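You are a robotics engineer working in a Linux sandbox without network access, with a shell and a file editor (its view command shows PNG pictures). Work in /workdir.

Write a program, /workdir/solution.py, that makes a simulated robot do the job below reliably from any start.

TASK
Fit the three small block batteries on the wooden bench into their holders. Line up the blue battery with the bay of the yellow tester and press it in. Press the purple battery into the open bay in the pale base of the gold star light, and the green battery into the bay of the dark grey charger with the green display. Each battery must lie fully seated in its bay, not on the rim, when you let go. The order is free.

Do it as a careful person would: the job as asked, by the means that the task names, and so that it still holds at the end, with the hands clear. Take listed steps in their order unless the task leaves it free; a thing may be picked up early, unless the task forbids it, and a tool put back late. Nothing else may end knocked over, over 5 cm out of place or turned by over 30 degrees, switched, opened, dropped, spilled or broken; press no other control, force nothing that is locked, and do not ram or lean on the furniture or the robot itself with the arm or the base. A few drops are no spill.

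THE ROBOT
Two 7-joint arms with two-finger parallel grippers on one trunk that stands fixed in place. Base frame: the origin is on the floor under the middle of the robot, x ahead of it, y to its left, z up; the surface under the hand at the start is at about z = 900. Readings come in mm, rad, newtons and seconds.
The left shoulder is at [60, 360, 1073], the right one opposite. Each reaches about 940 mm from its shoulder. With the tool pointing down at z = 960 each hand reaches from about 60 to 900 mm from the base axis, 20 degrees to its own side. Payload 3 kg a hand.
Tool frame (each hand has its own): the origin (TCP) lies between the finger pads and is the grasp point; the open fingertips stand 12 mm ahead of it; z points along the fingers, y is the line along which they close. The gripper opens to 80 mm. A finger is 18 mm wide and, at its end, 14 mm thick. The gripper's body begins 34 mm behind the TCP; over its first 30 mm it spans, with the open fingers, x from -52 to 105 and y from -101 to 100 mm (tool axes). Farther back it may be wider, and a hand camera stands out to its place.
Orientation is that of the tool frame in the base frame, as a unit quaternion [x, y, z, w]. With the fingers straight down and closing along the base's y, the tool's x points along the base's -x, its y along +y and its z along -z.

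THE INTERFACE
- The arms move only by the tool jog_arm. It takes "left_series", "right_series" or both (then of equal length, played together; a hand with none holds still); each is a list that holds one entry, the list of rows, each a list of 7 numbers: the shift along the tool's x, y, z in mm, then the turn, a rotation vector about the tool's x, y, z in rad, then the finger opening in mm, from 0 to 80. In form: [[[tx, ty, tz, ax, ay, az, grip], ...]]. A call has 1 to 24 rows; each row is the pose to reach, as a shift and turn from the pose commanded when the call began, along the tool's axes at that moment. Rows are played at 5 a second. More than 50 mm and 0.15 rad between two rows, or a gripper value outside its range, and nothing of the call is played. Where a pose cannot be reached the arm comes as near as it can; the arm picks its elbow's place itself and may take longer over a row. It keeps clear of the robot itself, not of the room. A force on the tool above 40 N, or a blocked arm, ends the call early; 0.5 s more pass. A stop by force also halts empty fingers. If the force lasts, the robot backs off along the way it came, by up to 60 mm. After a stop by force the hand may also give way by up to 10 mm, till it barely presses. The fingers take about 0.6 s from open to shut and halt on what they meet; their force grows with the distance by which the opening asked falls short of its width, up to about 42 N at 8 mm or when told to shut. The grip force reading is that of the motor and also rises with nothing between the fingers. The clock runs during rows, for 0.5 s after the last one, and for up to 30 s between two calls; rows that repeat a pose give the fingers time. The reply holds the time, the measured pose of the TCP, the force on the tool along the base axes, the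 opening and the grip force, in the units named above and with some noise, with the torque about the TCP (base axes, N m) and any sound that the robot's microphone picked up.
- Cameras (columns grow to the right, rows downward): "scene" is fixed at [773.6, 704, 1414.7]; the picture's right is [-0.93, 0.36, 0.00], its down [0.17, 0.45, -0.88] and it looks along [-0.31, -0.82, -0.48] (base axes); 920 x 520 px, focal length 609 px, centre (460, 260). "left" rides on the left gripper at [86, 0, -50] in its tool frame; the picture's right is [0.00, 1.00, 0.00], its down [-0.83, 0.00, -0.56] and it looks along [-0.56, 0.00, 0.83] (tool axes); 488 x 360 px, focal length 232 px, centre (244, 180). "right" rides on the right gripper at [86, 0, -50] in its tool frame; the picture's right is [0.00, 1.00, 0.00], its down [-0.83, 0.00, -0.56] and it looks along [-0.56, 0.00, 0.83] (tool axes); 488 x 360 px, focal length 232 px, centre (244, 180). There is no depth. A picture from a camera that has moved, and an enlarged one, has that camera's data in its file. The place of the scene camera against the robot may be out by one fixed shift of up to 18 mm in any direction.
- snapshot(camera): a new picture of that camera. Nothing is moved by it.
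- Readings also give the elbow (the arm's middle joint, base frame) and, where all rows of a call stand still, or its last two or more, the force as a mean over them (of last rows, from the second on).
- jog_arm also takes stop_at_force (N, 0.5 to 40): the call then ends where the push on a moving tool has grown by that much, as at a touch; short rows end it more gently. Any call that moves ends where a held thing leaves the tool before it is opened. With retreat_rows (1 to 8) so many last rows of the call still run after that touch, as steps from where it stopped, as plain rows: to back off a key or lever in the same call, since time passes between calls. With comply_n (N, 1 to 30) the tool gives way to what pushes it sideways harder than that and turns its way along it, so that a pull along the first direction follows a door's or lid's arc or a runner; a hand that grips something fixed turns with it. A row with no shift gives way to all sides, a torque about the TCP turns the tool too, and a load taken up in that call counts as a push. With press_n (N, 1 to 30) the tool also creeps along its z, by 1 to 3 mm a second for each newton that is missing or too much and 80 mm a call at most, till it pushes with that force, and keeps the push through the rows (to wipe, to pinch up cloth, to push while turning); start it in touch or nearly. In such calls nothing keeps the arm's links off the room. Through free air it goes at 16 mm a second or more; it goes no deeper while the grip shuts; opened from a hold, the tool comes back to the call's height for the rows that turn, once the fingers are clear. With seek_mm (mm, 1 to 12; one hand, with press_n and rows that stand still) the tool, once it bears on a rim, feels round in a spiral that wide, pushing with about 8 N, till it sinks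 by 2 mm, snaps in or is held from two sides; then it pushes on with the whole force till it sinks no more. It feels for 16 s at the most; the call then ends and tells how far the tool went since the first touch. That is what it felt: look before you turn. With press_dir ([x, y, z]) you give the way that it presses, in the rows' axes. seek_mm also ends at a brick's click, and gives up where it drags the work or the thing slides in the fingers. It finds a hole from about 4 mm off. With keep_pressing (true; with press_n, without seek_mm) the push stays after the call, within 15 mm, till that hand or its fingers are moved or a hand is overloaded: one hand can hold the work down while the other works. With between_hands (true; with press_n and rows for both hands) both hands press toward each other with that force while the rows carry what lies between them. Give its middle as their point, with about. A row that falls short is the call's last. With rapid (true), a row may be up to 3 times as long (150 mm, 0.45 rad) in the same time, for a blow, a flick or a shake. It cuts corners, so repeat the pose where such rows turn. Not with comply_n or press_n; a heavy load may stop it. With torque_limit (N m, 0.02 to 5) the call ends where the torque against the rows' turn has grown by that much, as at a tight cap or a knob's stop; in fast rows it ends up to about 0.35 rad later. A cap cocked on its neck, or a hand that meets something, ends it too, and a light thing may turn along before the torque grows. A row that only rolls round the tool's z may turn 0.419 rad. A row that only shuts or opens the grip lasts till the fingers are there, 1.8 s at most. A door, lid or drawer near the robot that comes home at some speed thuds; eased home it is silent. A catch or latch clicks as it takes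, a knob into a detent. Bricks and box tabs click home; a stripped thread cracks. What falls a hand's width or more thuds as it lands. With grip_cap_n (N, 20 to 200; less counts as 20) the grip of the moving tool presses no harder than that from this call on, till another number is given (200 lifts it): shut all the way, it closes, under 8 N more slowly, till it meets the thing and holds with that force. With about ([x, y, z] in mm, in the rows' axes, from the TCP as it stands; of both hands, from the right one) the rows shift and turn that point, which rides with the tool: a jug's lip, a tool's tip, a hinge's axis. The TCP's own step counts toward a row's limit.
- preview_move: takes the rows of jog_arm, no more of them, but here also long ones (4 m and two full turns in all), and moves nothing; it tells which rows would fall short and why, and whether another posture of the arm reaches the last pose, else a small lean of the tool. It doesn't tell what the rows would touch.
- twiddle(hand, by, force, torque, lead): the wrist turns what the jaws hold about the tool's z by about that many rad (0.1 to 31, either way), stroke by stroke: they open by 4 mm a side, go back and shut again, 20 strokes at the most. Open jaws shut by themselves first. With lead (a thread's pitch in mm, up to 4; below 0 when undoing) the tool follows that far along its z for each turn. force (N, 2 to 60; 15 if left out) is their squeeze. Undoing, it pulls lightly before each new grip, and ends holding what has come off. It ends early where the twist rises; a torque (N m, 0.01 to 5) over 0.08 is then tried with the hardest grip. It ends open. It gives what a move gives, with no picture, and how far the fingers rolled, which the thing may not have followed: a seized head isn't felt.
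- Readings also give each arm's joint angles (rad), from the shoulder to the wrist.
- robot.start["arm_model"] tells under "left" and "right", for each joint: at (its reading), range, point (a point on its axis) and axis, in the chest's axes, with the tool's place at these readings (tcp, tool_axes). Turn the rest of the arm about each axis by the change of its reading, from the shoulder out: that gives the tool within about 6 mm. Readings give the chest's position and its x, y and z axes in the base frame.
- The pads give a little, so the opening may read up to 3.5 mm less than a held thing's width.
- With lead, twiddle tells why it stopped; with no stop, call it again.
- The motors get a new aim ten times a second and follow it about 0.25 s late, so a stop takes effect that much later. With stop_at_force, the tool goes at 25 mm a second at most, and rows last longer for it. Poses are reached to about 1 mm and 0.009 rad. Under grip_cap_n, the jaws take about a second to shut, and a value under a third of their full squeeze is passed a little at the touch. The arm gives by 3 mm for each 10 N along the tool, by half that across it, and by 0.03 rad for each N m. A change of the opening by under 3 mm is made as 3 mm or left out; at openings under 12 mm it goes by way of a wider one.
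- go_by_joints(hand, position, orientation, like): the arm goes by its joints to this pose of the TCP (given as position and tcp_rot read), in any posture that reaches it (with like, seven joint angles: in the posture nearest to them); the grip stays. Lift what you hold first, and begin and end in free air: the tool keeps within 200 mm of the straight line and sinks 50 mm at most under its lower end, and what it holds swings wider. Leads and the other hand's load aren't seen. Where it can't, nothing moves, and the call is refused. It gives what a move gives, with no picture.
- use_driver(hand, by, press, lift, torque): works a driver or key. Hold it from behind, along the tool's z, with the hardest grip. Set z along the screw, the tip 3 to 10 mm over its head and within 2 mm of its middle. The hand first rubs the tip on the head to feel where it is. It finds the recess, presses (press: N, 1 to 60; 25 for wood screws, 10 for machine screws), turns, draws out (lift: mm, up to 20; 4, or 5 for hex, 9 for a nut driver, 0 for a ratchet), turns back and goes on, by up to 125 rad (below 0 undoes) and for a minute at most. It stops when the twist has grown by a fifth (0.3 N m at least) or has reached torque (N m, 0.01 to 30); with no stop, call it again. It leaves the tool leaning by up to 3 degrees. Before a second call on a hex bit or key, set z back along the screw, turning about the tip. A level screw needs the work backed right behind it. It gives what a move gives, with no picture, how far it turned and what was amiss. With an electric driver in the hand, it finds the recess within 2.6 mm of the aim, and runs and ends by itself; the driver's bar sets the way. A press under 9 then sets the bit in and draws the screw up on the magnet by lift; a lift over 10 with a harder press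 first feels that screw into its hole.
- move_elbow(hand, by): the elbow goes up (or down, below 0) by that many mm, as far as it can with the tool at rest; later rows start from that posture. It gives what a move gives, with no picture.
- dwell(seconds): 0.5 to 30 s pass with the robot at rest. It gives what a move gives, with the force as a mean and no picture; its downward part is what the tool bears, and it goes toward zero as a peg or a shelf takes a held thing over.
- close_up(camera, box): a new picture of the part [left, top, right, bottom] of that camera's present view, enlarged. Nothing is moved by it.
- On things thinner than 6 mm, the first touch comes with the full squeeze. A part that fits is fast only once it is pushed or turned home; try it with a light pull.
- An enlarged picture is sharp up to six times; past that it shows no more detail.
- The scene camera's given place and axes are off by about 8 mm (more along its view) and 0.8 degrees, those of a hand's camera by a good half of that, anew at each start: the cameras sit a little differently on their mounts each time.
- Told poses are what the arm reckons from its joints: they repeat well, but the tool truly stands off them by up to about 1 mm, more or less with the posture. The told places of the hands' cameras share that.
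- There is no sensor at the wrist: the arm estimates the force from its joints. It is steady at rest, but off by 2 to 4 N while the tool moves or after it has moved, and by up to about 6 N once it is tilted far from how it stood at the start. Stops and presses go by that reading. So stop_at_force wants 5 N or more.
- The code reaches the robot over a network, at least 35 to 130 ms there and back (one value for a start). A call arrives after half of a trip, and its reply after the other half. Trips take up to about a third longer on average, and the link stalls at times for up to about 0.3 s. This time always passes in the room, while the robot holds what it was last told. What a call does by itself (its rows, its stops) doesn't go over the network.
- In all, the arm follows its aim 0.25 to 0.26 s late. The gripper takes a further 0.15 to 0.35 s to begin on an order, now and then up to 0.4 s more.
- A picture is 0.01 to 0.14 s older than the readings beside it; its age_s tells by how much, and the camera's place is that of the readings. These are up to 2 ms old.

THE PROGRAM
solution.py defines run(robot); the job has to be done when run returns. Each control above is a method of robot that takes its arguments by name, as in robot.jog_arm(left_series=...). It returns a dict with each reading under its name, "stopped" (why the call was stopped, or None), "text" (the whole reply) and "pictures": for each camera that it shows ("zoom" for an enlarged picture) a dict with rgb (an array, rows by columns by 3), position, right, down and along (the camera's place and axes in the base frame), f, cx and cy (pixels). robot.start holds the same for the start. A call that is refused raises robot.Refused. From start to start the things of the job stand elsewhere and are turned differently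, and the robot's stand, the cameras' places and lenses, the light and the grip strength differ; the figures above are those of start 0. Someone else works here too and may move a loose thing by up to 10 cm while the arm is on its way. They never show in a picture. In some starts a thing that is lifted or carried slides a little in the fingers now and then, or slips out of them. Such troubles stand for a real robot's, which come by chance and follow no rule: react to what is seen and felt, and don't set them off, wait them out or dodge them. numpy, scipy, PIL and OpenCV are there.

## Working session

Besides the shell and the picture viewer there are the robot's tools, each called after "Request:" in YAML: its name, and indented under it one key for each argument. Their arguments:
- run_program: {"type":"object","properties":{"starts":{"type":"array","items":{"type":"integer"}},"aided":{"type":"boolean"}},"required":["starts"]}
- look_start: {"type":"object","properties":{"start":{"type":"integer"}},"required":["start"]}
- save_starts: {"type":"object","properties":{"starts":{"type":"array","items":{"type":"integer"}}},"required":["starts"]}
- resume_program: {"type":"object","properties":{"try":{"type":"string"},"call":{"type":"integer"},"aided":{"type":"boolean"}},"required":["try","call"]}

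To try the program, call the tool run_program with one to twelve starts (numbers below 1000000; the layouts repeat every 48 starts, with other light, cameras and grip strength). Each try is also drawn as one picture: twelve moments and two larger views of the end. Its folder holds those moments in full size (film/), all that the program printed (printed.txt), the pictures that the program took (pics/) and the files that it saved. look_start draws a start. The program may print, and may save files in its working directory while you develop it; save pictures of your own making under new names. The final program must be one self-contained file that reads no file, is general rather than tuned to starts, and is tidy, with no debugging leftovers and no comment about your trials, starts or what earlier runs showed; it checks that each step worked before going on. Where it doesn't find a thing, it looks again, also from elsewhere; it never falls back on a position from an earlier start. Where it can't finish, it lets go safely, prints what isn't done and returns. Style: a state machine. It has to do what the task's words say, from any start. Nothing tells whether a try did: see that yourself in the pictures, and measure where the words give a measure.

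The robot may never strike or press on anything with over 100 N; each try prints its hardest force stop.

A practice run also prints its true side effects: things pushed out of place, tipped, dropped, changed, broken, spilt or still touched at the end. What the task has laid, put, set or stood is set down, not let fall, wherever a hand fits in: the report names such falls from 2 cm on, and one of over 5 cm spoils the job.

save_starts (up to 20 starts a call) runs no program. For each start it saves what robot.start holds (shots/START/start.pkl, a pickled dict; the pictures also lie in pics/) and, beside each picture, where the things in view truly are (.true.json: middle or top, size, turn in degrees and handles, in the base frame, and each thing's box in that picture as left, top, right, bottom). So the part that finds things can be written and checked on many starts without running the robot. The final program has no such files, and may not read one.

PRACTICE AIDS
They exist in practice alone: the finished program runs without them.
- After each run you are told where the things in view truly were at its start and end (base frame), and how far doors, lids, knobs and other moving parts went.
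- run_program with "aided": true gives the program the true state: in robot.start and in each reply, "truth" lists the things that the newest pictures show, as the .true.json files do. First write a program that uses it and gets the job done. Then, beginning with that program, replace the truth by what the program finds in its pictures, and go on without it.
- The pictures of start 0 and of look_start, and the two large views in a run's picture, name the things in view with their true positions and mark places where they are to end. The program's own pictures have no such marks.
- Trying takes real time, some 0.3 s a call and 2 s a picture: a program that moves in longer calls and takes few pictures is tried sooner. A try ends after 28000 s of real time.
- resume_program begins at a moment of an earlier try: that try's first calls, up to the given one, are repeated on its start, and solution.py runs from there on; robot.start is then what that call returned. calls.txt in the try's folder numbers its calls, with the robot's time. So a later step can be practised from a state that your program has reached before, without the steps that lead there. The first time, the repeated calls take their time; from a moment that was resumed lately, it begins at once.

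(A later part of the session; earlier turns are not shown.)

```bash
cd /workdir && ls && wc -l p1_vision.py p2_motion.py p3_job.py && cat p1_vision.py
```

```text
__pycache__
build.sh
collect.py
dev_tail.py
ds.py
final.py
fitdev.py
lay.py
lib0.py
lib1.py
mont.py
mrun.py
p1_vision.py
p2_motion.py
p3_job.py
pics
runs
shots
solution.py
start0
t1.py
t10.py
t11.py
t12.py
t13.py
t14.py
t15.py
t16.py
t2.py
t3.py
t4.py
t5.py
t6.py
t7.py
t8.py
t9.py
tab.py
v
vis.py
vt.py
  381 p1_vision.py
  215 p2_motion.py
  459 p3_job.py
 1055 total
"""Fit the blue, purple and green block batteries into the bays of their holders.

A state machine (Job) takes one battery at a time.  The hand cameras are calibrated on the
finger pads and then place batteries and bays by fitting their edges.  A battery goes into its
bay held high up by its ends, so that the fingers stay above the rim; one that does not lie
right for that grip is first laid out in front of its holder.

Lengths are in mm and angles in degrees.  A pose is a 4 x 4 matrix.  A battery's x points to its
terminals and its z out of its label.  A bay's origin is the middle of its floor, its x points to
the brass contacts and its y to the back of the holder.
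"""
from collections import Counter, namedtuple
from contextlib import suppress
from itertools import chain, islice, product

import cv2
import numpy as np
from numpy.linalg import inv, norm
from scipy.ndimage import gaussian_filter1d, map_coordinates
from scipy.optimize import least_squares
from scipy.spatial.transform import Rotation

BENCH = 900.0
BODY = np.array([43.1, 25.5, 16.5])     # a battery without its terminals
ROUNDING = 2.3                          # of the body's edges
TERMINALS = 4.0                         # how far they stand out
CORNERS = np.array(list(product((-0.5, 0.5), repeat=3)))

# A battery's paint: range of hue, least saturation, and a mix of R, G, B in which it stands out.
Paint = namedtuple('Paint', 'hues saturation mix')
PAINTS = {'blue': Paint((204, 238), 0.38, (-1, 0, 1)),
          'green': Paint((88, 160), 0.27, (-1, 1, 0)),
          'purple': Paint((245, 310), 0.27, (0, -1, 1))}

# A holder: the height of its bay's floor over the bench, its look from above as patches
# (x0, x1, y0, y1, RGB), and its solid parts as blocks (x0, x1, y0, y1, top), in the bay's frame.
Holder = namedtuple('Holder', 'name floor patches blocks')
WOOD, BLACK = (170, 140, 100), (45, 45, 46)
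BAY_PATCH, BAY_BLOCK = (-29, 29, -18, 18, BLACK), (-29, 29, -18, 18, 11.5)
DISPLAY = (-11, -52, 0)                 # of the charger; it is as green as the battery
HOLDERS = {
    'blue': Holder('yellow tester', 30.7,
                   [(-49, 49, -121, 27, (185, 150, 50)), BAY_PATCH,
                    (-32, 32, -61, -34, (100, 112, 105)), (-11, 11, -102, -80, (160, 60, 60))],
                   [(-50, 50, -120, 30, -0.7), BAY_BLOCK, (-14, 14, -105, -77, 5)]),
    'green': Holder('charger', 32.7,
                    [(-50, 50, -81, 38, (66, 68, 72)), BAY_PATCH, (-34, 12, -60, -44, (45, 100, 60))],
                    [(-50, 50, -80, 40, -0.7), BAY_BLOCK]),
    'purple': Holder('star light', 22.7,
                     [(-65, 133, -47, 75, (175, 172, 166)), BAY_PATCH, (86, 105, -19, 0, BLACK)],
                     [(-65, 135, -45, 115, -0.7), BAY_BLOCK, (83, 107, -22, 2, 5),
                      (-39, 39, 24, 48, 64), (-108, 178, 58, 115, 330)])}


# ---------------------------------------------------------------- poses

def frame(position=(0, 0, 0), axes=np.eye(3)):
    pose = np.eye(4)
    pose[:3, :3], pose[:3, 3] = axes, position
    return pose


def step(six):
    """The pose of a shift and a rotation vector (in rad)."""
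    return frame(six[:3], Rotation.from_rotvec(six[3:]).as_matrix())


def step_between(start, end):
    change = inv(start) @ end
    return np.r_[change[:3, 3], Rotation.from_matrix(change[:3, :3]).as_rotvec()]


def turn(axis, angle):
    return frame(axes=Rotation.from_euler(axis, angle, degrees=True).as_matrix())


def level(position, yaw):
    return frame(position) @ turn('z', yaw)


def place(pose, points):
    """Points given in a pose's frame (or in those of a stack of poses), seen from outside."""
    points = np.asarray(points, float)
    origin = pose[..., :3, 3] if pose.ndim == 2 else pose[..., None, :3, 3]
    return points @ np.swapaxes(pose[..., :3, :3], -1, -2) + origin


def heading(pose, axis=0):
    return np.degrees(np.arctan2(pose[1, axis], pose[0, axis]))


def slant(pose):
    """How far the pose's z leans from the upright."""
    return np.degrees(np.arccos(np.clip(pose[2, 2], -1, 1)))


def wrap(angle):
    return (angle + 180) % 360 - 180


# ---------------------------------------------------------------- pictures

CAMERA_MOUNT = frame((86, 0, -50), [[0, -0.8269, -0.5624], [1, 0, 0], [0, -0.5624, 0.8269]])


class Camera:
    """A pinhole camera at a pose."""

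    def __init__(self, pose, picture):
        self.pose, self.eye = pose, pose[:3, 3]
        self.focal = picture['f']
        self.centre = np.array([picture['cx'], picture['cy']]) - 0.5

    def project(self, points):
        local = (points - self.eye) @ self.pose[:3, :3]
        return self.centre + self.focal * local[..., :2] / np.maximum(local[..., 2:], 1)

    def cast(self, pixel, height):
        """The point at that height which the pixel shows."""
        ray = self.pose[:3, :3] @ np.r_[(pixel - self.centre) / self.focal, 1]
        return self.eye + ray * (height - self.eye[2]) / min(ray[2], -0.1)

    def scale(self, point):
        """Pixels to a mm at a point."""
        return self.focal / max((point - self.eye) @ self.pose[:3, 2], 1)


class View(Camera):
    """A picture of a hand camera that truly sits at `mount` on its tool."""

    def __init__(self, picture, mount):
        axes = Rotation.from_matrix(np.stack([picture[k] for k in ('right', 'down', 'along')], 1))
        self.tool = frame(picture['position'], axes.as_matrix()) @ inv(CAMERA_MOUNT)
        super().__init__(self.tool @ mount, picture)
        self.rgb = cv2.GaussianBlur(picture['rgb'].astype(np.float32), (0, 0), 0.7)
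        self.brightness = np.log(self.rgb.mean(2) + 10)
        self.hsv = cv2.cvtColor(self.rgb / 255, cv2.COLOR_RGB2HSV)

    def painted(self, colour):
        hue, saturation, value = cv2.split(self.hsv)
        low, high = PAINTS[colour].hues
        return (hue > low) & (hue < high) & (saturation > 0.22) & (saturation * value > 0.06)

    def flatten(self, image, pose, half, pitch):
        """The image redrawn on the x-y plane of a pose: columns along x, rows along y."""
        xs, ys = (np.arange(-h, h + 1e-6, pitch) for h in half)
        grid = np.stack(np.broadcast_arrays(xs, ys[:, None], 0), -1)
        pixels = self.project(place(pose, grid)).astype(np.float32)
        outside = np.median(image[::8, ::8], axis=(0, 1)).tolist()
        return cv2.remap(image, pixels, None, cv2.INTER_LINEAR, borderValue=outside)


def sample(image, pixels):
    return map_coordinates(image, [pixels[..., 1], pixels[..., 0]], order=1, cval=np.nan)


# An edge of a model is three rows: its two ends, and the direction to its brighter side.

def search_edges(view, image, edges, guess, ranges):
    """The step from the guess, out of a grid of steps, that has the edges most bright-on-dark."""
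    steps = np.array(list(product(*ranges)), float)
    poses = np.tile(np.eye(4), (len(steps), 1, 1))
    poses[:, :3, :3], poses[:, :3, 3] = Rotation.from_rotvec(steps[:, 3:]).as_matrix(), steps[:, :3]
    poses = guess @ poses
    bright, dark = (sample(image, view.project(place(poses, edges[:, :2].mean(1) + side * edges[:, 2])))
                    for side in (1.2, -1.2))
    return poses[np.nan_to_num(np.clip(bright - dark, -0.2, 0.4)).sum(1).argmax()]


def trace_edges(view, image, edges, pose, reach):
    """Where, within `reach` pixels of each edge, the image rises most: pixel, normal, weight."""
    ends = view.project(place(pose, edges[:, :2]))
    along = ends[:, 1] - ends[:, 0]
    normal = along[:, ::-1] * [1, -1] / (norm(along, axis=1, keepdims=True) + 1e-9)
    brighter = view.project(place(pose, edges[:, 0] + edges[:, 2])) - ends[:, 0]
    normal *= np.sign(np.sum(normal * brighter, axis=1, keepdims=True))
    offsets = np.arange(-reach - 2, reach + 2.01, 0.25)
    points = ends[:, :1] + np.linspace(0, 1, 9)[:, None] * along[:, None]
    profile = sample(image, points[:, :, None] + offsets[:, None] * normal[:, None, None]).mean(1)
    rise = 4 * np.nan_to_num(gaussian_filter1d(profile, 2.5, axis=1, order=1))[:, 8:-8]
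    offsets = offsets[8:-8]
    best = (rise * (1 - 0.5 * (offsets / reach) ** 2)).argmax(1)
    weight = np.clip(rise[np.arange(len(edges)), best] / 0.025 - 1, 0, 1)
    return ends.mean(1) + offsets[best, None] * normal, normal, weight


def fit_edges(view, image, model, pose, guess, spread, reaches):
    """Move a pose till the edges that model(pose) gives lie on those of the image.

    `spread` says how far the result may be expected to differ from the guess (mm and rad), and
    `reaches` how far to look in each round.  Gives the pose and the share of edges that were met.
    """
    for reach in reaches:
        edges = model(pose)
        middles = edges[:, :2].mean(1)
        reach = max(1.5, reach * view.scale(place(pose, middles.mean(0))))
        found, normal, weight = trace_edges(view, image, edges, pose, reach)

        def misfit(moved):
            return np.sum((view.project(place(moved, middles)) - found) * normal, axis=1) / reach

        def residuals(six):
            moved = pose @ step(six)
            error = 4 * weight * misfit(moved)
            return np.r_[np.sign(error) * np.sqrt(np.log1p(error ** 2)), step_between(guess, moved) / spread]

        best = least_squares(residuals, np.zeros(6), x_scale=[1, 1, 1, 0.02, 0.02, 0.02], max_nfev=15)
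        pose = pose @ step(best.x)
    return pose, np.mean(weight * (np.abs(misfit(pose)) < 0.5))


# ---------------------------------------------------------------- the hand camera's true place

def pad_edges():
    """The outline of the two dark pads of the open gripper, in the frame of the camera's mount."""
    edges = np.array([[(8, 41.5, 10.5), (8, 47, 10.5), (0, 0, 1)],
                      [(8.75, 49.05, 8), (8.75, 49.05, 2), (0, 1, 0)],
                      [(8.75, 49.05, 2), (8.75, 49.05, -4), (0, 1, 0)],
                      [(6, 47, -6), (0, 47, -6), (0, 1, 0)],
                      [(0, 47, -6), (-5.5, 47, -6), (0, 1, 0)],
                      [(-8.75, 41, -4.7), (-8.75, 44.5, -4.7), (0, 0, -1)],
                      [(-8.75, 40.05, -4), (-8.75, 40.05, -1), (0, -1, 0)]])
    edges = np.concatenate([edges, edges * [1, -1, 1]])
    edges[:, :2] -= CAMERA_MOUNT[:3, 3]
    return edges @ CAMERA_MOUNT[:3, :3]


def calibrate(picture):
    """The camera's true pose on the tool, from a picture of the open fingers; None if unclear."""
    view, edges = View(picture, CAMERA_MOUNT), pad_edges()
    shifts = np.arange(-12, 12.1), np.arange(-12, 12.1), np.arange(-20, 20.1, 2)
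    pose = search_edges(view, view.brightness, edges, view.pose, (*shifts, [0], [0], [0]))
    pose, met = fit_edges(view, view.brightness, lambda _: edges, pose, view.pose,
                          [4, 4, 6, 0.007, 0.007, 0.007], (2.5, 1.2, 0.7))
    return CAMERA_MOUNT @ inv(pose) @ view.pose if met > 0.65 else None


# ---------------------------------------------------------------- holders

def tints(rgb):
    red, green, blue = cv2.split(np.log(np.float32(rgb) + 12))
    return cv2.merge([(red + green + blue) / 3, (red + green) / 2 - blue, red - green])


def find_holder(view, colour):
    """The rough pose of the bay for that colour of battery in a wide view, or None."""
    holder, pitch, half = HOLDERS[colour], 3, 330
    low = np.array(holder.patches[0][0:4:2]) - 30
    high = np.array(holder.patches[0][1:4:2]) + 30
    image = cv2.GaussianBlur(tints(view.rgb), (0, 0), 1)
    middle = view.cast(view.centre, BENCH + holder.floor)

    def match(yaw, sides=(0, 0)):
        drawing = np.full((*(high - low)[::-1], 3), WOOD, np.float32)
        for number, (x0, x1, y0, y1, rgb) in enumerate(holder.patches):
            for dx, dy in np.linspace((0, 0), sides, 1 if number else 4).astype(int) - low:
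                drawing[y0 + dy:y1 + dy, x0 + dx:x1 + dx] = rgb
        template, plane = tints(cv2.blur(drawing, (5, 5))[::pitch, ::pitch]), level(middle, yaw)
        scores = cv2.matchTemplate(view.flatten(image, plane, (half, half), pitch), template, cv2.TM_CCOEFF_NORMED)
        _, score, _, corner = cv2.minMaxLoc(scores)
        return score, yaw, plane @ frame((*(np.array(corner) * pitch - half - low), 0))

    _, rough, pose = max(match(yaw) for yaw in range(-180, 180, 10))
    eye = place(inv(pose), view.eye)
    sides = np.clip(eye[:2] * holder.floor / (eye[2] + holder.floor), -28, 28)
    score, _, pose = max(match(yaw, sides) for yaw in range(rough - 10, rough + 11, 2))
    return pose if score > 0.62 else None


def metal_edges():
    """The outlines of a bay's two brass contacts and of its steel clip."""
    edges = []
    for x0, x1, y0, y1, z in ((24.65, 27.55, 1.25, 11.7, 11.3), (24.65, 27.55, -11.7, -1.25, 11.3),
                              (-26.2, -23.7, -7.9, 7.9, 8.0)):
        cuts = np.linspace(y0 + 1, y1 - 1, int((y1 - y0) / 3.9) + 1)
        for x, inward in ((x0, 1), (x1, -1)):
            edges += [[(x, a, z), (x, b, z), (inward, 0, 0)] for a, b in zip(cuts, cuts[1:])]
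        for y, inward in ((y0, 1), (y1, -1)):
            edges += [[(x0 + 0.6, y, z), (x1 - 0.6, y, z), (0, inward, 0)]]
    return np.array(edges)


def fit_bay(view, guess):
    """The pose of an empty bay that lies within about 10 mm of the guess, or None."""
    edges, shifts = metal_edges(), np.arange(-10, 10.1, 0.8)
    pose = search_edges(view, view.brightness, edges, guess,
                        (shifts, shifts, (-5, 0, 5), [0], [0], np.radians(np.arange(-9, 10, 3))))
    pose, met = fit_edges(view, view.brightness, lambda _: edges, pose, guess,
                          [20, 20, 3, 0.002, 0.002, 0.3], (1.5, 0.9, 0.6))
    return level(pose[:3, 3], heading(pose)) if met > 0.65 else None


# ---------------------------------------------------------------- batteries

def ground_behind(view, pixel, bays):
    """The height of the holder, or else the bench, on which a battery seen at that pixel lies."""
    for colour, bay in bays.items():
        x, y, _ = place(inv(bay), view.cast(pixel, bay[2, 3] + BODY[2] / 2))
        x0, x1, y0, y1, _ = HOLDERS[colour].blocks[0]
        if x0 < x < x1 and y0 < y < y1:
            return bay[2, 3]
    return BENCH


def spot_battery(view, colour, bays):
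    """The rough pose of a battery anywhere in a view, and its outline's misfit (infinite if unseen)."""
    mask = view.painted(colour).astype(np.uint8)
    outlines, _ = cv2.findContours(mask, cv2.RETR_EXTERNAL, cv2.CHAIN_APPROX_SIMPLE)
    angles = np.radians(np.arange(0, 180, 15))
    across = np.array([np.cos(angles), np.sin(angles)])
    turns = np.array([turn('z', yaw) @ lie for yaw in range(0, 180, 6)
                      for lie in (frame(), turn('x', 90), turn('y', -90))])
    shapes = place(turns, CORNERS * (BODY - ROUNDING * 0.8))
    shapes[..., 2] = np.maximum(shapes[..., 2], 0)
    half_heights = np.abs(turns[:, 2, :3]) @ BODY / 2
    sightings = [(None, np.inf)]
    for hull in (cv2.convexHull(outline)[:, 0] for outline in outlines if cv2.contourArea(outline) > 30):
        moments = cv2.moments(hull)
        pixel = np.array([moments['m10'], moments['m01']]) / moments['m00']
        ground = ground_behind(view, pixel, bays)
        point = view.cast(pixel, ground)
        area = moments['m00'] / view.scale(point) ** 2
        inside = (cv2.fillConvexPoly(np.zeros_like(mask), hull, 1) & mask) > 0
        display = 'green' in bays and area < 900 and norm(point - place(bays['green'], DISPLAY)) < 20
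        if display or not 200 < area < 4000 or np.median(view.hsv[inside, 1]) < PAINTS[colour].saturation:
            continue
        centres = np.array([view.cast(pixel, ground + 1.4 * half) - (0, 0, 0.4 * half) for half in half_heights])
        widths = np.ptp(view.project(shapes + centres[:, None]) @ across, axis=1)
        misfits = np.sqrt(np.mean((widths - np.ptp(hull @ across, axis=0) - 1.5) ** 2, axis=1))
        misfits = misfits / view.scale(point) + (half_heights - BODY[2] / 2) / 8
        best = misfits.argmin()
        sightings.append((frame(centres[best]) @ turns[best], misfits[best]))
    return min(sightings, key=lambda sighting: sighting[1])


def top_edges(view, pose):
    """The edges of a battery's upper face that hide the side below them.

    The sides mirror the wood and have no clear colour, so an edge above a side in view is left out.
    """
    core, eye, edges = BODY / 2 - ROUNDING, place(inv(pose), view.eye), []
    upright = np.abs(pose[2, :3]).argmax()
    up = np.eye(3)[upright] * np.sign(pose[2, upright])
    for axis, sign in product(np.delete(np.eye(3), upright, 0), (-1, 1)):
        side = sign * np.cross(axis, up)
        middle, half = (side + up) * core, axis @ core
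        angle = np.arctan2((eye - middle) @ up, (middle - eye) @ side)
        if angle < np.radians(93):
            cuts = np.linspace(-half, half, int(half / 2.2) + 1)[:, None] * axis
            cuts += middle + ROUNDING * (np.sin(angle) * side + np.cos(angle) * up)
            edges += [(a, b, -side) for a, b in zip(cuts, cuts[1:])]
    return np.array(edges)


def fit_battery(view, colour, guess, spread):
    """The pose of a battery that lies within a few mm of the guess, or None."""
    mask = view.painted(colour)
    if mask.sum() < 100:
        return None
    image = view.rgb @ np.float32(PAINTS[colour].mix)
    pose, met = fit_edges(view, image / np.median(image[mask]), lambda pose: top_edges(view, pose),
                          guess, guess, spread, (6, 3, 1.5, 0.8))
    return pose if met > 0.75 else None


def read_label(view, pose):
    """+1 if the face on the pose's +z bears the label, reading along +x; -1 if against; else 0."""
    face = view.flatten(view.rgb.min(2), pose @ frame((0, 0, BODY[2] / 2)), (17, 6), 0.5)
    ink = (face > 1.35 * np.percentile(face, 30))[4:-4].mean(0)
    first, back, ahead, last = (ink[34 + 2 * x0:34 + 2 * x1].mean() for x0, x1 in ((-14, -8), (-6, -2), (2, 6), (8, 14)))
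    return int(np.sign(back - ahead)) if min(first, last, abs(back - ahead)) > 0.15 else 0


def orient(view, pose, belief):
    """Of the four ways to lie with the same outline: the one its label shows, or the likeliest."""
    ways = [pose] + [pose @ turn(axis, 180) for axis in 'xyz']
    for way in ways:
        if way[2, 2] > 0.7 and read_label(view, way) > 0:
            return way
    blank = [way for way in ways if way[2, 2] <= 0.7]
    return min(blank, key=lambda way: norm(step_between(belief, way)[3:]))
```

```bash
cd /workdir && cat p2_motion.py
```

```text
# ---------------------------------------------------------------- the arms
#
# A stance is (x, y, z, yaw, tilt) of the TCP.  The yaw is the heading of the tool's x, the camera's
# side, and the tilt leans the fingers that way, about the line along which they close.

WORK_TILT = 42          # reaches the far bays, clears the lid and has the camera look down
CAMERA_AHEAD = 30       # of the TCP at that tilt
TRAVEL_HEIGHT = BENCH + 150
GIVE = np.array([0.15, 0.15, 0.3])      # of the arm along the tool's axes, in mm for each newton


class Hindered(Exception):
    """A move was refused, was stopped or fell short, or its load slipped out."""


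class NoWay(Hindered):
    """No clear way in reach leads to the goal."""


def tool_pose(stances):
    stances = np.asarray(stances, float)
    yaw, tilt = np.radians(stances[..., 3]), np.radians(stances[..., 4])
    x = np.stack([np.cos(tilt) * np.cos(yaw), np.cos(tilt) * np.sin(yaw), np.sin(tilt)], -1)
    z = np.stack([np.sin(tilt) * np.cos(yaw), np.sin(tilt) * np.sin(yaw), -np.cos(tilt)], -1)
    poses = np.zeros((*stances.shape[:-1], 4, 4))
    poses[..., :3, :] = np.stack([x, np.cross(z, x), z, stances[..., :3]], -1)
    poses[..., 3, 3] = 1
    return poses


def raised(stance, by):
    return np.asarray(stance, float) + (0, 0, by, 0, 0)


def tip_drop(tilt):
    """How far the fingers' lowest corner lies below the TCP."""
    return 12.1 * np.cos(np.radians(tilt)) + 9 * np.abs(np.sin(np.radians(tilt)))


def in_steps(way, shift, angle):
    """The stances along straight lines through those of the way, in steps of that size at most."""
    stances = []
    for start, end in zip(way, way[1:]):
        change = np.subtract(end, start)
        count = int(np.ceil(max(norm(change[:3]) / shift, norm(change[3:]) / angle, 1)))
        stances += list(np.linspace(start, end, count + 1)[1:])
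    return np.array(stances)


class Hand:
    """One arm, with its gripper and its camera."""

    def __init__(self, robot, side):
        self.robot, self.side = robot, side
        self.outward = 1 if side == 'left' else -1
        self.shoulder = np.add(robot.start['chest position'], robot.start['arm_model'][side]['point'][0])
        self.rest = np.array([500, 420 * self.outward, BENCH + 250, 0, WORK_TILT], float)
        self.lens = robot.start['pictures'][side]
        self.mount, self.calibrated = CAMERA_MOUNT, False
        self.opening = 80
        self.read(robot.start)
        self.adopt(self.measured)

    def read(self, reply):
        axes = Rotation.from_quat(reply[self.side + '_tcp_rot']).as_matrix()
        self.measured = frame(reply[self.side + '_position'], axes)
        self.width = reply[self.side + '_gripper_width']
        self.squeeze = reply[self.side + '_gripper_force']

    def adopt(self, tool):
        """Reckon the next move from this pose of the tool."""
        tilt = np.degrees(np.arctan2(tool[2, 0], -tool[2, 2]))
        self.tool, self.stance = tool, self.wound([*tool[:3, 3], heading(tool, 1) + 90, tilt])

    def holds(self):
        return self.opening == 0 and self.width > 10 and self.squeeze > 5

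    def bearing(self, points):
        offset = np.asarray(points)[..., :2] - self.shoulder[:2]
        return np.degrees(np.arctan2(offset[..., 1], offset[..., 0]))

    def wound(self, stances):
        """The stances with their yaw on the turn that the last joint's range covers."""
        stances = np.array(stances, float)
        middle = self.bearing(stances) + 135 * self.outward
        stances[..., 3] = middle + wrap(stances[..., 3] - middle)
        return stances

    def leeway(self, stances):
        """What is left of the arm's stretch (mm) or of the last joint's range (degrees), the lesser."""
        stances = np.asarray(stances)
        fingers = tool_pose(stances)[..., :3, 2]
        arm = stances[..., :3] - 207 * fingers - self.shoulder
        stretch = np.hypot(np.sum(arm * fingers, -1), norm(np.cross(arm, fingers), axis=-1) - 88)
        twist = stances[..., 3] - self.bearing(stances) - 135 * self.outward
        return np.minimum(712 - stretch, 158 - np.abs(twist))

    def call(self, control, steps, **options):
        rows = [[*map(float, six), self.opening] for six in steps]
        try:
            return control(**{self.side + '_series': [rows]}, **options)
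        except self.robot.Refused as refusal:
            raise Hindered(refusal) from refusal

    def reaches(self, way):
        """Whether the robot's own preview finds the whole way in reach."""
        steps = [np.zeros(6)]
        for tool in tool_pose(in_steps([self.stance, *way], 1000, 80)):
            six = step_between(self.tool, tool)
            other = np.r_[six[:3], six[3:] * (1 - 2 * np.pi / max(norm(six[3:]), 1e-6))]
            steps.append(min(six, other, key=lambda option: norm(option - steps[-1])))
        try:
            return 'fall short' not in self.call(self.robot.preview_move, steps[1:25])['text']
        except Hindered:
            return False

    def play(self, stances, **options):
        """One call of the jog; gives why it was stopped, if it was."""
        tools = tool_pose(stances)
        reply = self.call(self.robot.jog_arm, [step_between(self.tool, tool) for tool in tools], **options)
        self.read(reply)
        miss = step_between(tools[-1], self.measured)
        trouble = reply['stopped'] or ('fell short' if norm(miss[:3]) > 6 or norm(miss[3:]) > 0.06 else None)
        if trouble:
            self.adopt(self.measured)
        else:
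            self.tool, self.stance = tools[-1], stances[-1]
        return trouble

    def move(self, *way):
        """Go through the stances, more gently with a load, and come to rest at the last."""
        pace = (25, 6) if self.opening == 0 else (42, 8)
        stances = in_steps([self.stance, *np.repeat(way, 2, axis=0)], *pace)
        for part in np.array_split(stances, (len(stances) + 19) // 20):
            trouble = self.play(part)
            if trouble:
                raise Hindered(trouble)

    def feel(self, stance, pace):
        """Go slowly toward a stance, by `pace` mm a row; gives whether nothing stopped the hand."""
        stances = in_steps([self.stance, stance, stance], pace, 3)
        return not any(self.play(part, stop_at_force=9)
                       for part in np.array_split(stances, (len(stances) + 23) // 24))

    def grip(self, opening):
        self.opening = float(opening)
        self.read(self.call(self.robot.jog_arm, np.zeros((3, 6))))

    def press_down(self, force):
        """Press straight down with that force, then ease the arm off it."""
        down = -self.tool[2, :3]
        self.read(self.call(self.robot.jog_arm, np.zeros((14, 6)), press_n=force, press_dir=down.tolist()))
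        self.read(self.call(self.robot.jog_arm, [np.r_[-down * GIVE * force * 0.7, 0, 0, 0]] * 2))
        self.adopt(self.measured)

    def look(self):
        """A wide view.  The first clear sight of the open fingers calibrates the camera."""
        picture = self.robot.snapshot(camera=self.side)['pictures'][self.side]
        mount = calibrate(picture) if not self.calibrated and self.opening == 80 else None
        if mount is not None:
            self.mount, self.calibrated = mount, True
        return View(picture, self.mount)

    def look_at(self, point, half):
        """An enlarged view that shows `half` mm round a point."""
        camera = Camera(self.tool @ self.mount, self.lens)
        limit = np.array([self.lens['cx'], self.lens['cy']])
        size = limit * np.clip(half * camera.scale(point) / limit[1], 1 / 6, 1)
        middle = np.clip(camera.project(point), size, 2 * limit - size)
        box = [int(edge) for edge in (*(middle - size), *(middle + size))]
        view = View(self.robot.close_up(camera=self.side, box=box)['pictures']['zoom'], self.mount)
        self.adopt(view.tool)
        return view


# ---------------------------------------------------------------- room for the hand

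def hand_points(opening, load=None):
    """Points on the underside of the hand, and on a battery at the pose `load` in it."""
    inner = opening / 2
    layers = [(-31, 31, 0, 101, -34), (-31, 31, 101, 101, -70),                 # body
              (-52, -52, 0, 45, -50), (-52, -52, 0, 45, -90),                   # box on its back
              (31, 104, 0, 22, -56), (118, 118, 0, 22, -77),                    # camera
              (-9, 9, inner, inner + 14, 12), (-9, 9, inner, inner + 14, -5),   # fingers
              (-10, 10, inner + 8, inner + 21, -14), (-11, 11, inner + 12, inner + 27, -23)]
    points = [(x, side * y, z) for x0, x1, y0, y1, z in layers for side in (-1, 1)
              for x in np.linspace(x0, x1, int(np.ceil((x1 - x0) / 16)) + 1)
              for y in np.linspace(y0, y1, int(np.ceil((y1 - y0) / 13)) + 1)]
    return np.array(points if load is None else [*points, *place(load, CORNERS * (BODY + (2 * TERMINALS, 0, 0)))])


def clearance(stances, points, obstacles):
    """For each stance, the least gap between the points and the boxes (pose, low corner, high corner)."""
    tools, gaps = tool_pose(stances), np.full(np.shape(stances)[:-1], 50.0)
    for pose, low, high in obstacles:
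        local = place(inv(pose) @ tools, points)
        gaps = np.minimum(gaps, np.maximum(low - local, local - high).max(-1).min(-1))
    return gaps


def find_way(hand, start, goal, points, obstacles, lowest):
    """The lowest clear way up, across at `lowest` or higher, and down to the goal; or None."""
    goal = hand.wound(goal)
    offset = (start[:2] + goal[:2]) / 2 - hand.shoulder[:2]
    nearer = hand.shoulder[:2] + offset * min(1, 520 / norm(offset))
    for height in max(start[2], goal[2], lowest) + np.arange(0, 151, 15):
        first, last = raised(start, height - start[2]), raised(goal, height - goal[2])
        turning = [[np.r_[spot, end[2:]] for end in (first, last)] for spot in (goal[:2], nearer)]
        for middle in (turning[0], [], turning[1]) if abs(goal[3] - start[3]) > 50 else ([], turning[1]):
            stances = in_steps([first, *middle, last], 25, 12)
            if hand.leeway(stances).min() > 0 and clearance(stances, points, obstacles).min() > 6:
                return [first, *middle, last, goal]
    return None
```

```bash
cd /workdir && cat p3_job.py
```

```text
# ---------------------------------------------------------------- grips

HIGH_GRIP = 11.7        # fingertips over the battery's underside: above the contacts, below its rounding
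HIGH_GRIP_RANGE = 9.8, 14.2
SEAT = np.array([-2.0, 0, BODY[2] / 2])     # the middle of a seated battery's body in its bay
OVER_BAY = 16           # a carried battery's underside over the bay's floor
HOVER = 30              # the hand looks from this far above a grip
PRESS = 12              # newtons

# How to take a battery: the hand, the body's axis along which the fingers close (index and sign),
# the hand's tilt, the fingertips' height over the underside, and the gap at each open finger.
Grip = namedtuple('Grip', 'hand axis sign tilt height gap')


def underside(battery):
    return battery[2, 3] - BODY[np.abs(battery[2, :3]).argmax()] / 2


def grip_width(grip):
    """What the fingers close on; low down at the ends they meet the terminals."""
    return BODY[grip.axis] + TERMINALS * (grip.axis == 0 and grip.height < 10)


def grip_opening(grip):
    return grip_width(grip) + 2 * grip.gap


def grip_stance(grip, battery):
    x, y, _ = place(battery, ((grip_width(grip) - BODY[grip.axis]) / 2, 0, 0))
    z = underside(battery) + grip.height + tip_drop(grip.tilt)
    return grip.hand.wound([x, y, z, heading(battery, grip.axis) + 90 * grip.sign, grip.tilt])


def stance_for(hand, load, tilt, middle, yaw):
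    """The stance that has the middle of a held battery at that point and its terminals at that yaw."""
    stance = np.array([0, 0, 0, yaw - heading(tool_pose([0, 0, 0, 0, tilt]) @ load), tilt], float)
    stance[:3] = middle - (tool_pose(stance) @ load)[:3, 3]
    return hand.wound(stance)


def is_seated(battery, bay):
    off = place(inv(bay), battery[:3, 3]) - SEAT
    return (norm(off[:2]) < 12 and abs(off[2]) < 2.7 and slant(battery) < 6
            and abs(wrap(heading(battery) - heading(bay))) < 20)


# ---------------------------------------------------------------- the job

VIEWPOINTS = [(690, 200), (690, -260), (690, -20), (570, 330), (570, 70), (570, -130), (570, -390),
              (720, 400), (720, 90), (720, -440), (470, 200), (470, -200)]
MOST_LOOKS = 20         # at one battery, before it is given up


class Job:
    """The state machine.  Each state is a method that returns the next state."""

    def __init__(self, robot):
        self.hands = [Hand(robot, 'left'), Hand(robot, 'right')]
        self.bays, self.batteries = {}, {}      # poses, by the battery's colour
        self.seated, self.given_up = set(), {}
        self.looks = Counter()
        self.rechecked = False
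        self.hand = self.hands[0]               # the hand at work
        self.colour = None                      # the battery at work
        self.grip = None
        self.for_bay = False                    # whether that grip is the one for the bay
        self.load = None                        # the battery's pose in the hand
        self.misses = 0                         # of this load at the bay
        self.hindrances = 0                     # since the last look at a battery

    def run(self):
        state = self.survey
        while state:
            try:
                state = state()
            except Hindered:
                self.hindrances += 1
                state = self.recover if self.hindrances < 6 else self.abort
        for colour, holder in HOLDERS.items():
            if colour not in self.seated:
                reason = self.given_up.get(colour, 'the arm could not move on')
                print(f'Not done: the {colour} battery is not seated in the {holder.name}; {reason}.')

    # ---- states

    def survey(self):
        """Look over the bench from place after place till cameras, bays and batteries are known."""
        for x, y in VIEWPOINTS:
            if all(hand.calibrated for hand in self.hands) and not self.missing():
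                break
            with suppress(NoWay):
                self.travel(self.hand_for((x, y)), [x, y, BENCH + 230, 0, WORK_TILT], 80)
                self.observe()
        for colour in self.missing():
            self.given_up[colour] = 'it or its holder was not found'
        return self.choose

    def choose(self):
        """Take up the next battery.  When all are in, look once more at the earlier ones."""
        waiting = [colour for colour in HOLDERS if colour not in self.seated and colour not in self.given_up]
        if waiting:
            self.colour = waiting[0]
            return self.locate
        if self.rechecked:
            return self.finish
        self.rechecked, self.seated = True, self.seated & {self.colour}
        return self.choose

    def locate(self):
        """See from straight above how the battery lies."""
        colour, self.hindrances = self.colour, 0
        self.looks[colour] += 1
        if self.looks[colour] > MOST_LOOKS:
            self.given_up[colour] = 'every try to grip and fit it failed'
            return self.choose
        belief = self.batteries[colour]
        self.go_above(belief[:3, 3])
        if colour not in self.observe():
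            del self.batteries[colour]
            return self.survey
        if norm((self.batteries[colour] - belief)[:2, 3]) > 25:
            return self.locate
        view = self.hand.look_at(self.batteries[colour][:3, 3], 55)
        rough, _ = spot_battery(view, colour, self.bays)
        battery = None if rough is None else fit_battery(view, colour, rough, [20, 20, 10, 0.05, 0.05, 0.3])
        if battery is None:
            return self.locate
        self.batteries[colour] = battery = orient(view, battery, belief)
        near_seat = norm(place(inv(self.bays[colour]), battery[:3, 3]) - SEAT) < 14
        return self.check if near_seat else self.plan

    def plan(self):
        """Choose the grip for the bay if the battery lies right for it, or one to lay it out."""
        battery = self.batteries[self.colour]
        for_bay = [(grip, None) for grip in self.bay_grips(battery)]
        for grip, spot in islice(chain(for_bay, self.lay_out_plans(battery)), 12):
            self.take(grip.hand)
            if self.can_do(grip, spot):
                self.grip, self.for_bay = grip, spot is None
                return self.approach
        return self.locate

    def approach(self):
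        """Bring the open fingers round the battery, looking again on the way down."""
        hand, grip = self.hand, self.grip
        stance = grip_stance(grip, self.batteries[self.colour])
        self.travel(hand, raised(stance, HOVER), grip_opening(grip))
        for _ in range(3 if self.for_bay else 1):
            belief = self.batteries[self.colour]
            battery = fit_battery(hand.look_at(belief[:3, 3], 42), self.colour, belief, [5, 5, 2, 0.02, 0.02, 0.1])
            if battery is None or norm((battery - belief)[:3, 3]) > 7:
                return self.withdraw
            self.batteries[self.colour] = battery
            stance = grip_stance(grip, battery)
            off = stance - hand.stance
            if abs(off[2]) < 0.5 and norm(off[:2]) < 1.2:
                break
            if off[2] < -10:
                hand.move(raised(stance, 16))
            if not hand.feel(stance, 3):
                return self.withdraw
        return self.pick_up

    def pick_up(self):
        """Shut the fingers and make sure that they have the battery."""
        hand = self.hand
        hand.grip(0)
        if not hand.holds() or not -3.5 < hand.width - BODY[self.grip.axis] < TERMINALS + 2:
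            hand.grip(grip_opening(self.grip))
            return self.withdraw
        self.load, self.misses = inv(hand.tool) @ self.batteries[self.colour], 0
        self.load[1, 3] = (hand.width - BODY[0]) / -2 * self.load[1, 0] * (hand.width > BODY[0])
        return self.carry if self.for_bay else self.lay_out

    def lay_out(self):
        """Carry the battery to a free spot before its holder, turned for the grip for the bay."""
        hand = self.hand
        for _, spot in self.spots(hand, self.load, hand.stance[4])[:8]:
            way = self.way(hand, hand.stance, raised(spot, 12), hand.width, self.load)
            if way and hand.reaches(way):
                self.bring(way)
                return self.set_down
        raise NoWay

    def set_down(self):
        """Lower the battery till it touches, and let go."""
        hand = self.hand
        height = place(hand.tool @ self.load, CORNERS * (BODY - ROUNDING * 0.3))[:, 2].min() - BENCH
        hand.feel(raised(hand.stance, -height - 0.7), 1.6)
        self.batteries[self.colour] = hand.tool @ self.load
        hand.grip(min(hand.width + 12, 80))
        return self.withdraw

    def carry(self):
        """Bring the battery up to its holder, and see that the holder is still there."""
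        hand, colour = self.hand, self.colour
        self.bring(self.way(hand, hand.stance, self.before_bay(125), hand.width, self.load))
        bay = fit_bay(hand.look_at(self.bays[colour][:3, 3], 45), self.bays[colour])
        if bay is None:
            self.observe()
            return self.miss(self.carry)
        self.bays[colour] = bay
        return self.line_up

    def line_up(self):
        """Just short of the bay, see it and the held battery in one picture and line them up."""
        hand, colour = self.hand, self.colour
        for _ in range(3):
            self.bring([self.before_bay(34)])
            view = hand.look_at(place(self.bays[colour], (0, -15, 15)), 46)
            bay, battery = fit_bay(view, self.bays[colour]), self.see_load(view)
            if battery is None or slant(battery) > 14:
                return self.lay_out
            height = hand.stance[2] - tip_drop(hand.stance[4]) - underside(battery)
            if not HIGH_GRIP_RANGE[0] < height < HIGH_GRIP_RANGE[1]:
                return self.lay_out
            if bay is None:
                return self.miss(self.carry)
            self.bays[colour] = bay
            if abs(place(inv(bay), battery[:3, 3])[0] - SEAT[0]) < 1.5:
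                break
        return self.insert

    def insert(self):
        """Lower the battery into the bay and press it home; let go only if it is seen to be seated."""
        hand, bay = self.hand, self.bays[self.colour]
        above = self.before_bay(0, along=(0, -0.8, 0.8)[self.misses % 3])
        self.bring([above])
        hand.feel(raised(above, 1.5 - OVER_BAY), 1.6)
        if hand.stance[2] < above[2] - OVER_BAY + 5:
            hand.press_down(PRESS)
            battery = self.see_load(hand.look_at(place(bay, SEAT), 42))
            if battery is not None and is_seated(battery, bay):
                self.batteries[self.colour], self.load = battery, None
                hand.grip(BODY[0] + 11)
                hand.move(raised(hand.stance, HOVER))
                return self.check
        self.bring([raised(hand.stance, above[2] - hand.stance[2])])
        return self.miss(self.line_up)

    def check(self):
        """With the fingers off it, see from close above that the battery lies flat on the bay's floor."""
        hand, colour, bay = self.hand, self.colour, self.bays[self.colour]
        stance = [*place(bay, (0, -CAMERA_AHEAD, 62)), heading(bay) + 90, WORK_TILT]
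        hand.move(hand.wound(stance))
        view = hand.look_at(place(bay, SEAT), 38)
        battery = fit_battery(view, colour, self.batteries[colour], [5, 5, 5, 0.1, 0.1, 0.1])
        if battery is None:
            return self.locate
        self.batteries[colour] = battery = orient(view, battery, battery)
        if not is_seated(battery, bay):
            return self.plan
        self.seated.add(colour)
        return self.choose

    def withdraw(self):
        """Lift the empty hand clear."""
        self.load = None
        self.hand.move(raised(self.hand.stance, max(BENCH + 100 - self.hand.stance[2], 0)))
        return self.locate if self.colour in self.batteries else self.survey

    def recover(self):
        """After a hindrance: put a held battery down, or note where it left the hand, and look anew."""
        if self.load is None:
            return self.withdraw
        if self.hand.holds():
            return self.lay_out if self.hindrances < 3 else self.set_down
        self.batteries[self.colour] = self.hand.tool @ self.load
        return self.withdraw

    def abort(self):
        """The arm is hindered again and again: put down what it holds, and stop."""
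        if self.load is not None and self.hand.holds():
            with suppress(Hindered):
                self.set_down()
        return self.finish

    def finish(self):
        for hand in self.hands:
            with suppress(Hindered):
                self.park(hand)

    # ---- looking

    def missing(self):
        return [colour for colour in HOLDERS
                if colour not in self.given_up and not (colour in self.bays and colour in self.batteries)]

    def observe(self):
        """Note from a wide view what is new or has been moved; gives the batteries in view."""
        view, seen = self.hand.look(), []
        if not self.hand.calibrated:
            return seen
        for colour in HOLDERS:
            rough, known = find_holder(view, colour), self.bays.get(colour)
            if rough is not None and (known is None or norm((rough - known)[:2, 3]) > 15):
                bay = fit_bay(self.hand.look_at(rough[:3, 3], 55), rough)
                if bay is not None:
                    self.bays[colour] = bay
                elif known is not None and norm((rough - known)[:2, 3]) > 30:
                    self.bays[colour] = rough
        for colour in HOLDERS:
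            rough, misfit = spot_battery(view, colour, self.bays)
            known = self.batteries.get(colour)
            if rough is not None and (colour != self.colour or self.load is None):
                seen.append(colour)
                if known is None or colour == self.colour or misfit < 3 and norm((rough - known)[:2, 3]) > 8:
                    self.batteries[colour] = rough
        return seen

    def see_load(self, view):
        """Where the held battery is, which may have slid in the fingers; None if it is not seen there."""
        battery = fit_battery(view, self.colour, view.tool @ self.load, [3, 3, 3, 0.12, 0.02, 0.03])
        if battery is not None:
            self.load = inv(view.tool) @ battery
        return battery

    # ---- moving

    def hand_for(self, point):
        return self.hands[0 if point[1] > 0 else 1]

    def take(self, hand):
        """Make this the hand at work, with the other one out of its way."""
        for other in self.hands:
            if other is not hand:
                self.park(other)
        self.hand = hand

    def park(self, hand):
        if norm(hand.stance - hand.rest) > 10:
            self.hand = hand
            self.bring(self.way(hand, hand.stance, hand.rest, hand.width))

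    def travel(self, hand, stance, opening):
        """Take the empty hand to a stance, with the fingers that far open before it comes down."""
        self.take(hand)
        way = self.way(hand, hand.stance, stance, 80)
        if way is None:
            raise NoWay
        if hand.stance[2] < way[0][2] - 20:
            hand.move(way.pop(0))
        hand.opening = float(opening)
        hand.move(*way)

    def go_above(self, point):
        """Have a camera look straight down on a point, or as nearly so as there is room."""
        hand = self.hand_for(point)
        for back, yaw in product((CAMERA_AHEAD, 60, 100), (hand.bearing(point), 0)):
            x, y, _ = place(level(point, yaw), (-back, 0, 0))
            with suppress(NoWay):
                return self.travel(hand, [x, y, TRAVEL_HEIGHT, yaw, WORK_TILT], 80)
        raise NoWay

    def bring(self, way):
        """Follow a way; a load must still be in the fingers at its end."""
        if way is None:
            raise NoWay
        self.hand.move(*way)
        if self.load is not None and not self.hand.holds():
            raise Hindered('the battery slipped out')

    def before_bay(self, distance, along=0.0):
        """The stance that holds the battery in line with its bay, that far in front and above the rim."""
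        bay = self.bays[self.colour]
        middle = place(bay, SEAT + (along, -distance, OVER_BAY))
        return stance_for(self.hand, self.load, WORK_TILT, middle, heading(bay))

    def miss(self, again):
        """Try a state again, or after three misses put the battery down to start afresh."""
        self.misses += 1
        return again if self.misses < 3 else self.lay_out

    # ---- planning

    def obstacles(self):
        boxes = [(bay, np.array([x0, y0, -50]), np.array([x1, y1, top]))
                 for colour, bay in self.bays.items() for x0, x1, y0, y1, top in HOLDERS[colour].blocks]
        half = BODY / 2 + (TERMINALS, 1, 1)
        return boxes + [(pose, -half, half) for colour, pose in self.batteries.items() if colour != self.colour]

    def way(self, hand, start, goal, opening, load=None):
        """An empty hand travels high; a battery is carried just over what lies in its way."""
        lowest = TRAVEL_HEIGHT if load is None else min(start[2] + 15, BENCH + 45)
        return find_way(hand, start, np.asarray(goal, float), hand_points(opening, load), self.obstacles(), lowest)

    def bay_grips(self, battery):
        """The grips by which a battery at this pose can go straight into its bay."""
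        bay, grips = self.bays[self.colour], []
        if slant(battery) < 8 and abs(wrap(heading(battery) - heading(bay))) < 45:
            for hand in sorted(self.hands, key=lambda hand: -hand.outward * bay[1, 3]):
                grip = Grip(hand, 0, 1, WORK_TILT, HIGH_GRIP, 7)
                stances = [grip_stance(grip, pose) for pose in (battery, bay @ frame(SEAT + (0, 0, OVER_BAY)))]
                if hand.leeway(stances).min() > 5 and clearance(stances[0], hand_points(60), self.obstacles()) > 5:
                    grips.append(grip)
        return grips

    def spots(self, hand, load, tilt):
        """Stances that set a held battery down before its holder, with their costs, the best first.

        A battery whose label is not up is also rolled over in the hand, so that it tips a face on.
        """
        bay, options = self.bays[self.colour], []
        label_up = (tool_pose([0, 0, 0, 0, tilt]) @ load)[2, 2] > 0.7
        for end_tilt in [tilt] + [end for end in (tilt - 70, tilt + 70) if -26 < end < 46 and not label_up]:
            held = tool_pose([0, 0, 0, 0, end_tilt]) @ load
            half_height = np.abs(held[2, :3]) @ BODY / 2
            for x, y, twist in product(range(-150, 151, 50), (-165, -200), (0, -30, 30, -90, 90, 180)):
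                middle = [*place(bay, (x, y, 0))[:2], BENCH + half_height]
                stance = stance_for(hand, load, end_tilt, middle, heading(bay) + twist)
                cost = abs(x) / 40 - y / 50 + abs(twist) / 15 + 25 * (abs(twist) > 45) - 40 * held[2, 2]
                options.append((cost, stance))
        costs, stances = (np.array(column) for column in zip(*options))
        obstacles = self.obstacles()
        gaps = clearance(stances, hand_points(60, load), obstacles)
        around = np.min([clearance(raised(stances, BENCH + 10 - stances[0, 2]), np.zeros((1, 3)), obstacles)], axis=0)
        leeway = np.minimum(hand.leeway(stances), hand.leeway(raised(stances, 40)))
        costs = costs - np.minimum(gaps, 15) - np.minimum(leeway, 20) / 4 - np.minimum(around, 50) / 2
        usable = (gaps > 4) & (leeway > 0) & (stances[:, 2] - tip_drop(stances[:, 4]) > BENCH + 1)
        return [(costs[i], stances[i]) for i in np.argsort(costs) if usable[i]]

    def lay_out_plans(self, battery):
        """Pairs of a grip and a stance to set the battery down, the best first."""
        obstacles, ranked, plans = self.obstacles(), [], []
        axes = np.delete(np.arange(3), np.abs(battery[2, :3]).argmax())
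        for hand, axis, height, gap in product(self.hands, axes, (3, 6.5, 10.5), (7, 3.5)):
            grips = [Grip(hand, axis, sign, tilt, height, gap) for sign in (1, -1) for tilt in range(-25, 46, 5)]
            stances, points = np.array([grip_stance(grip, battery) for grip in grips]), hand_points(grip_opening(grips[0]))
            gaps = clearance(stances, points, obstacles)
            leeway = hand.leeway(raised(stances, HOVER))
            sideways = place(tool_pose(stances), points)[..., 1] * np.sign(battery[1, 3])
            costs = (-2 * np.minimum(gaps, 8) - np.minimum(leeway, 20) / 4 + np.abs(stances[:, 4]) / 10 + height / 2
                     + (axis == 0) - gap / 2 + sideways.max(1) / 40 + 2 * (hand is not self.hand))
            ranked += [(cost, grip) for cost, grip, ok in zip(costs, grips, (gaps > 0.5) & (leeway > 0)) if ok]
        kinds = set()
        for cost, grip in sorted(ranked, key=lambda entry: entry[0]):
            rolls = slant(battery) > 45 and grip.tilt in (-25, 45)
            kind = grip.hand, grip.axis, grip.sign, (grip.tilt, grip.height) if rolls else grip.tilt // 25
            if kind not in kinds:
                kinds.add(kind)
                load = inv(tool_pose(grip_stance(grip, battery))) @ battery
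                plans += [(cost + more, grip, spot) for more, spot in self.spots(grip.hand, load, grip.tilt)[:1]]
        for _, grip, spot in sorted(plans, key=lambda plan: plan[0]):
            yield grip, spot

    def can_do(self, grip, spot):
        """Whether there is a way to the grip, and from there to the spot if one is given."""
        hand, battery = grip.hand, self.batteries[self.colour]
        stance = grip_stance(grip, battery)
        there = self.way(hand, hand.stance, stance, 80)
        load = inv(tool_pose(stance)) @ battery
        onward = [stance] if spot is None else self.way(hand, stance, spot, grip_width(grip), load)
        return bool(there and onward) and hand.reaches(there + onward)


def run(robot):
    Job(robot).run()
```

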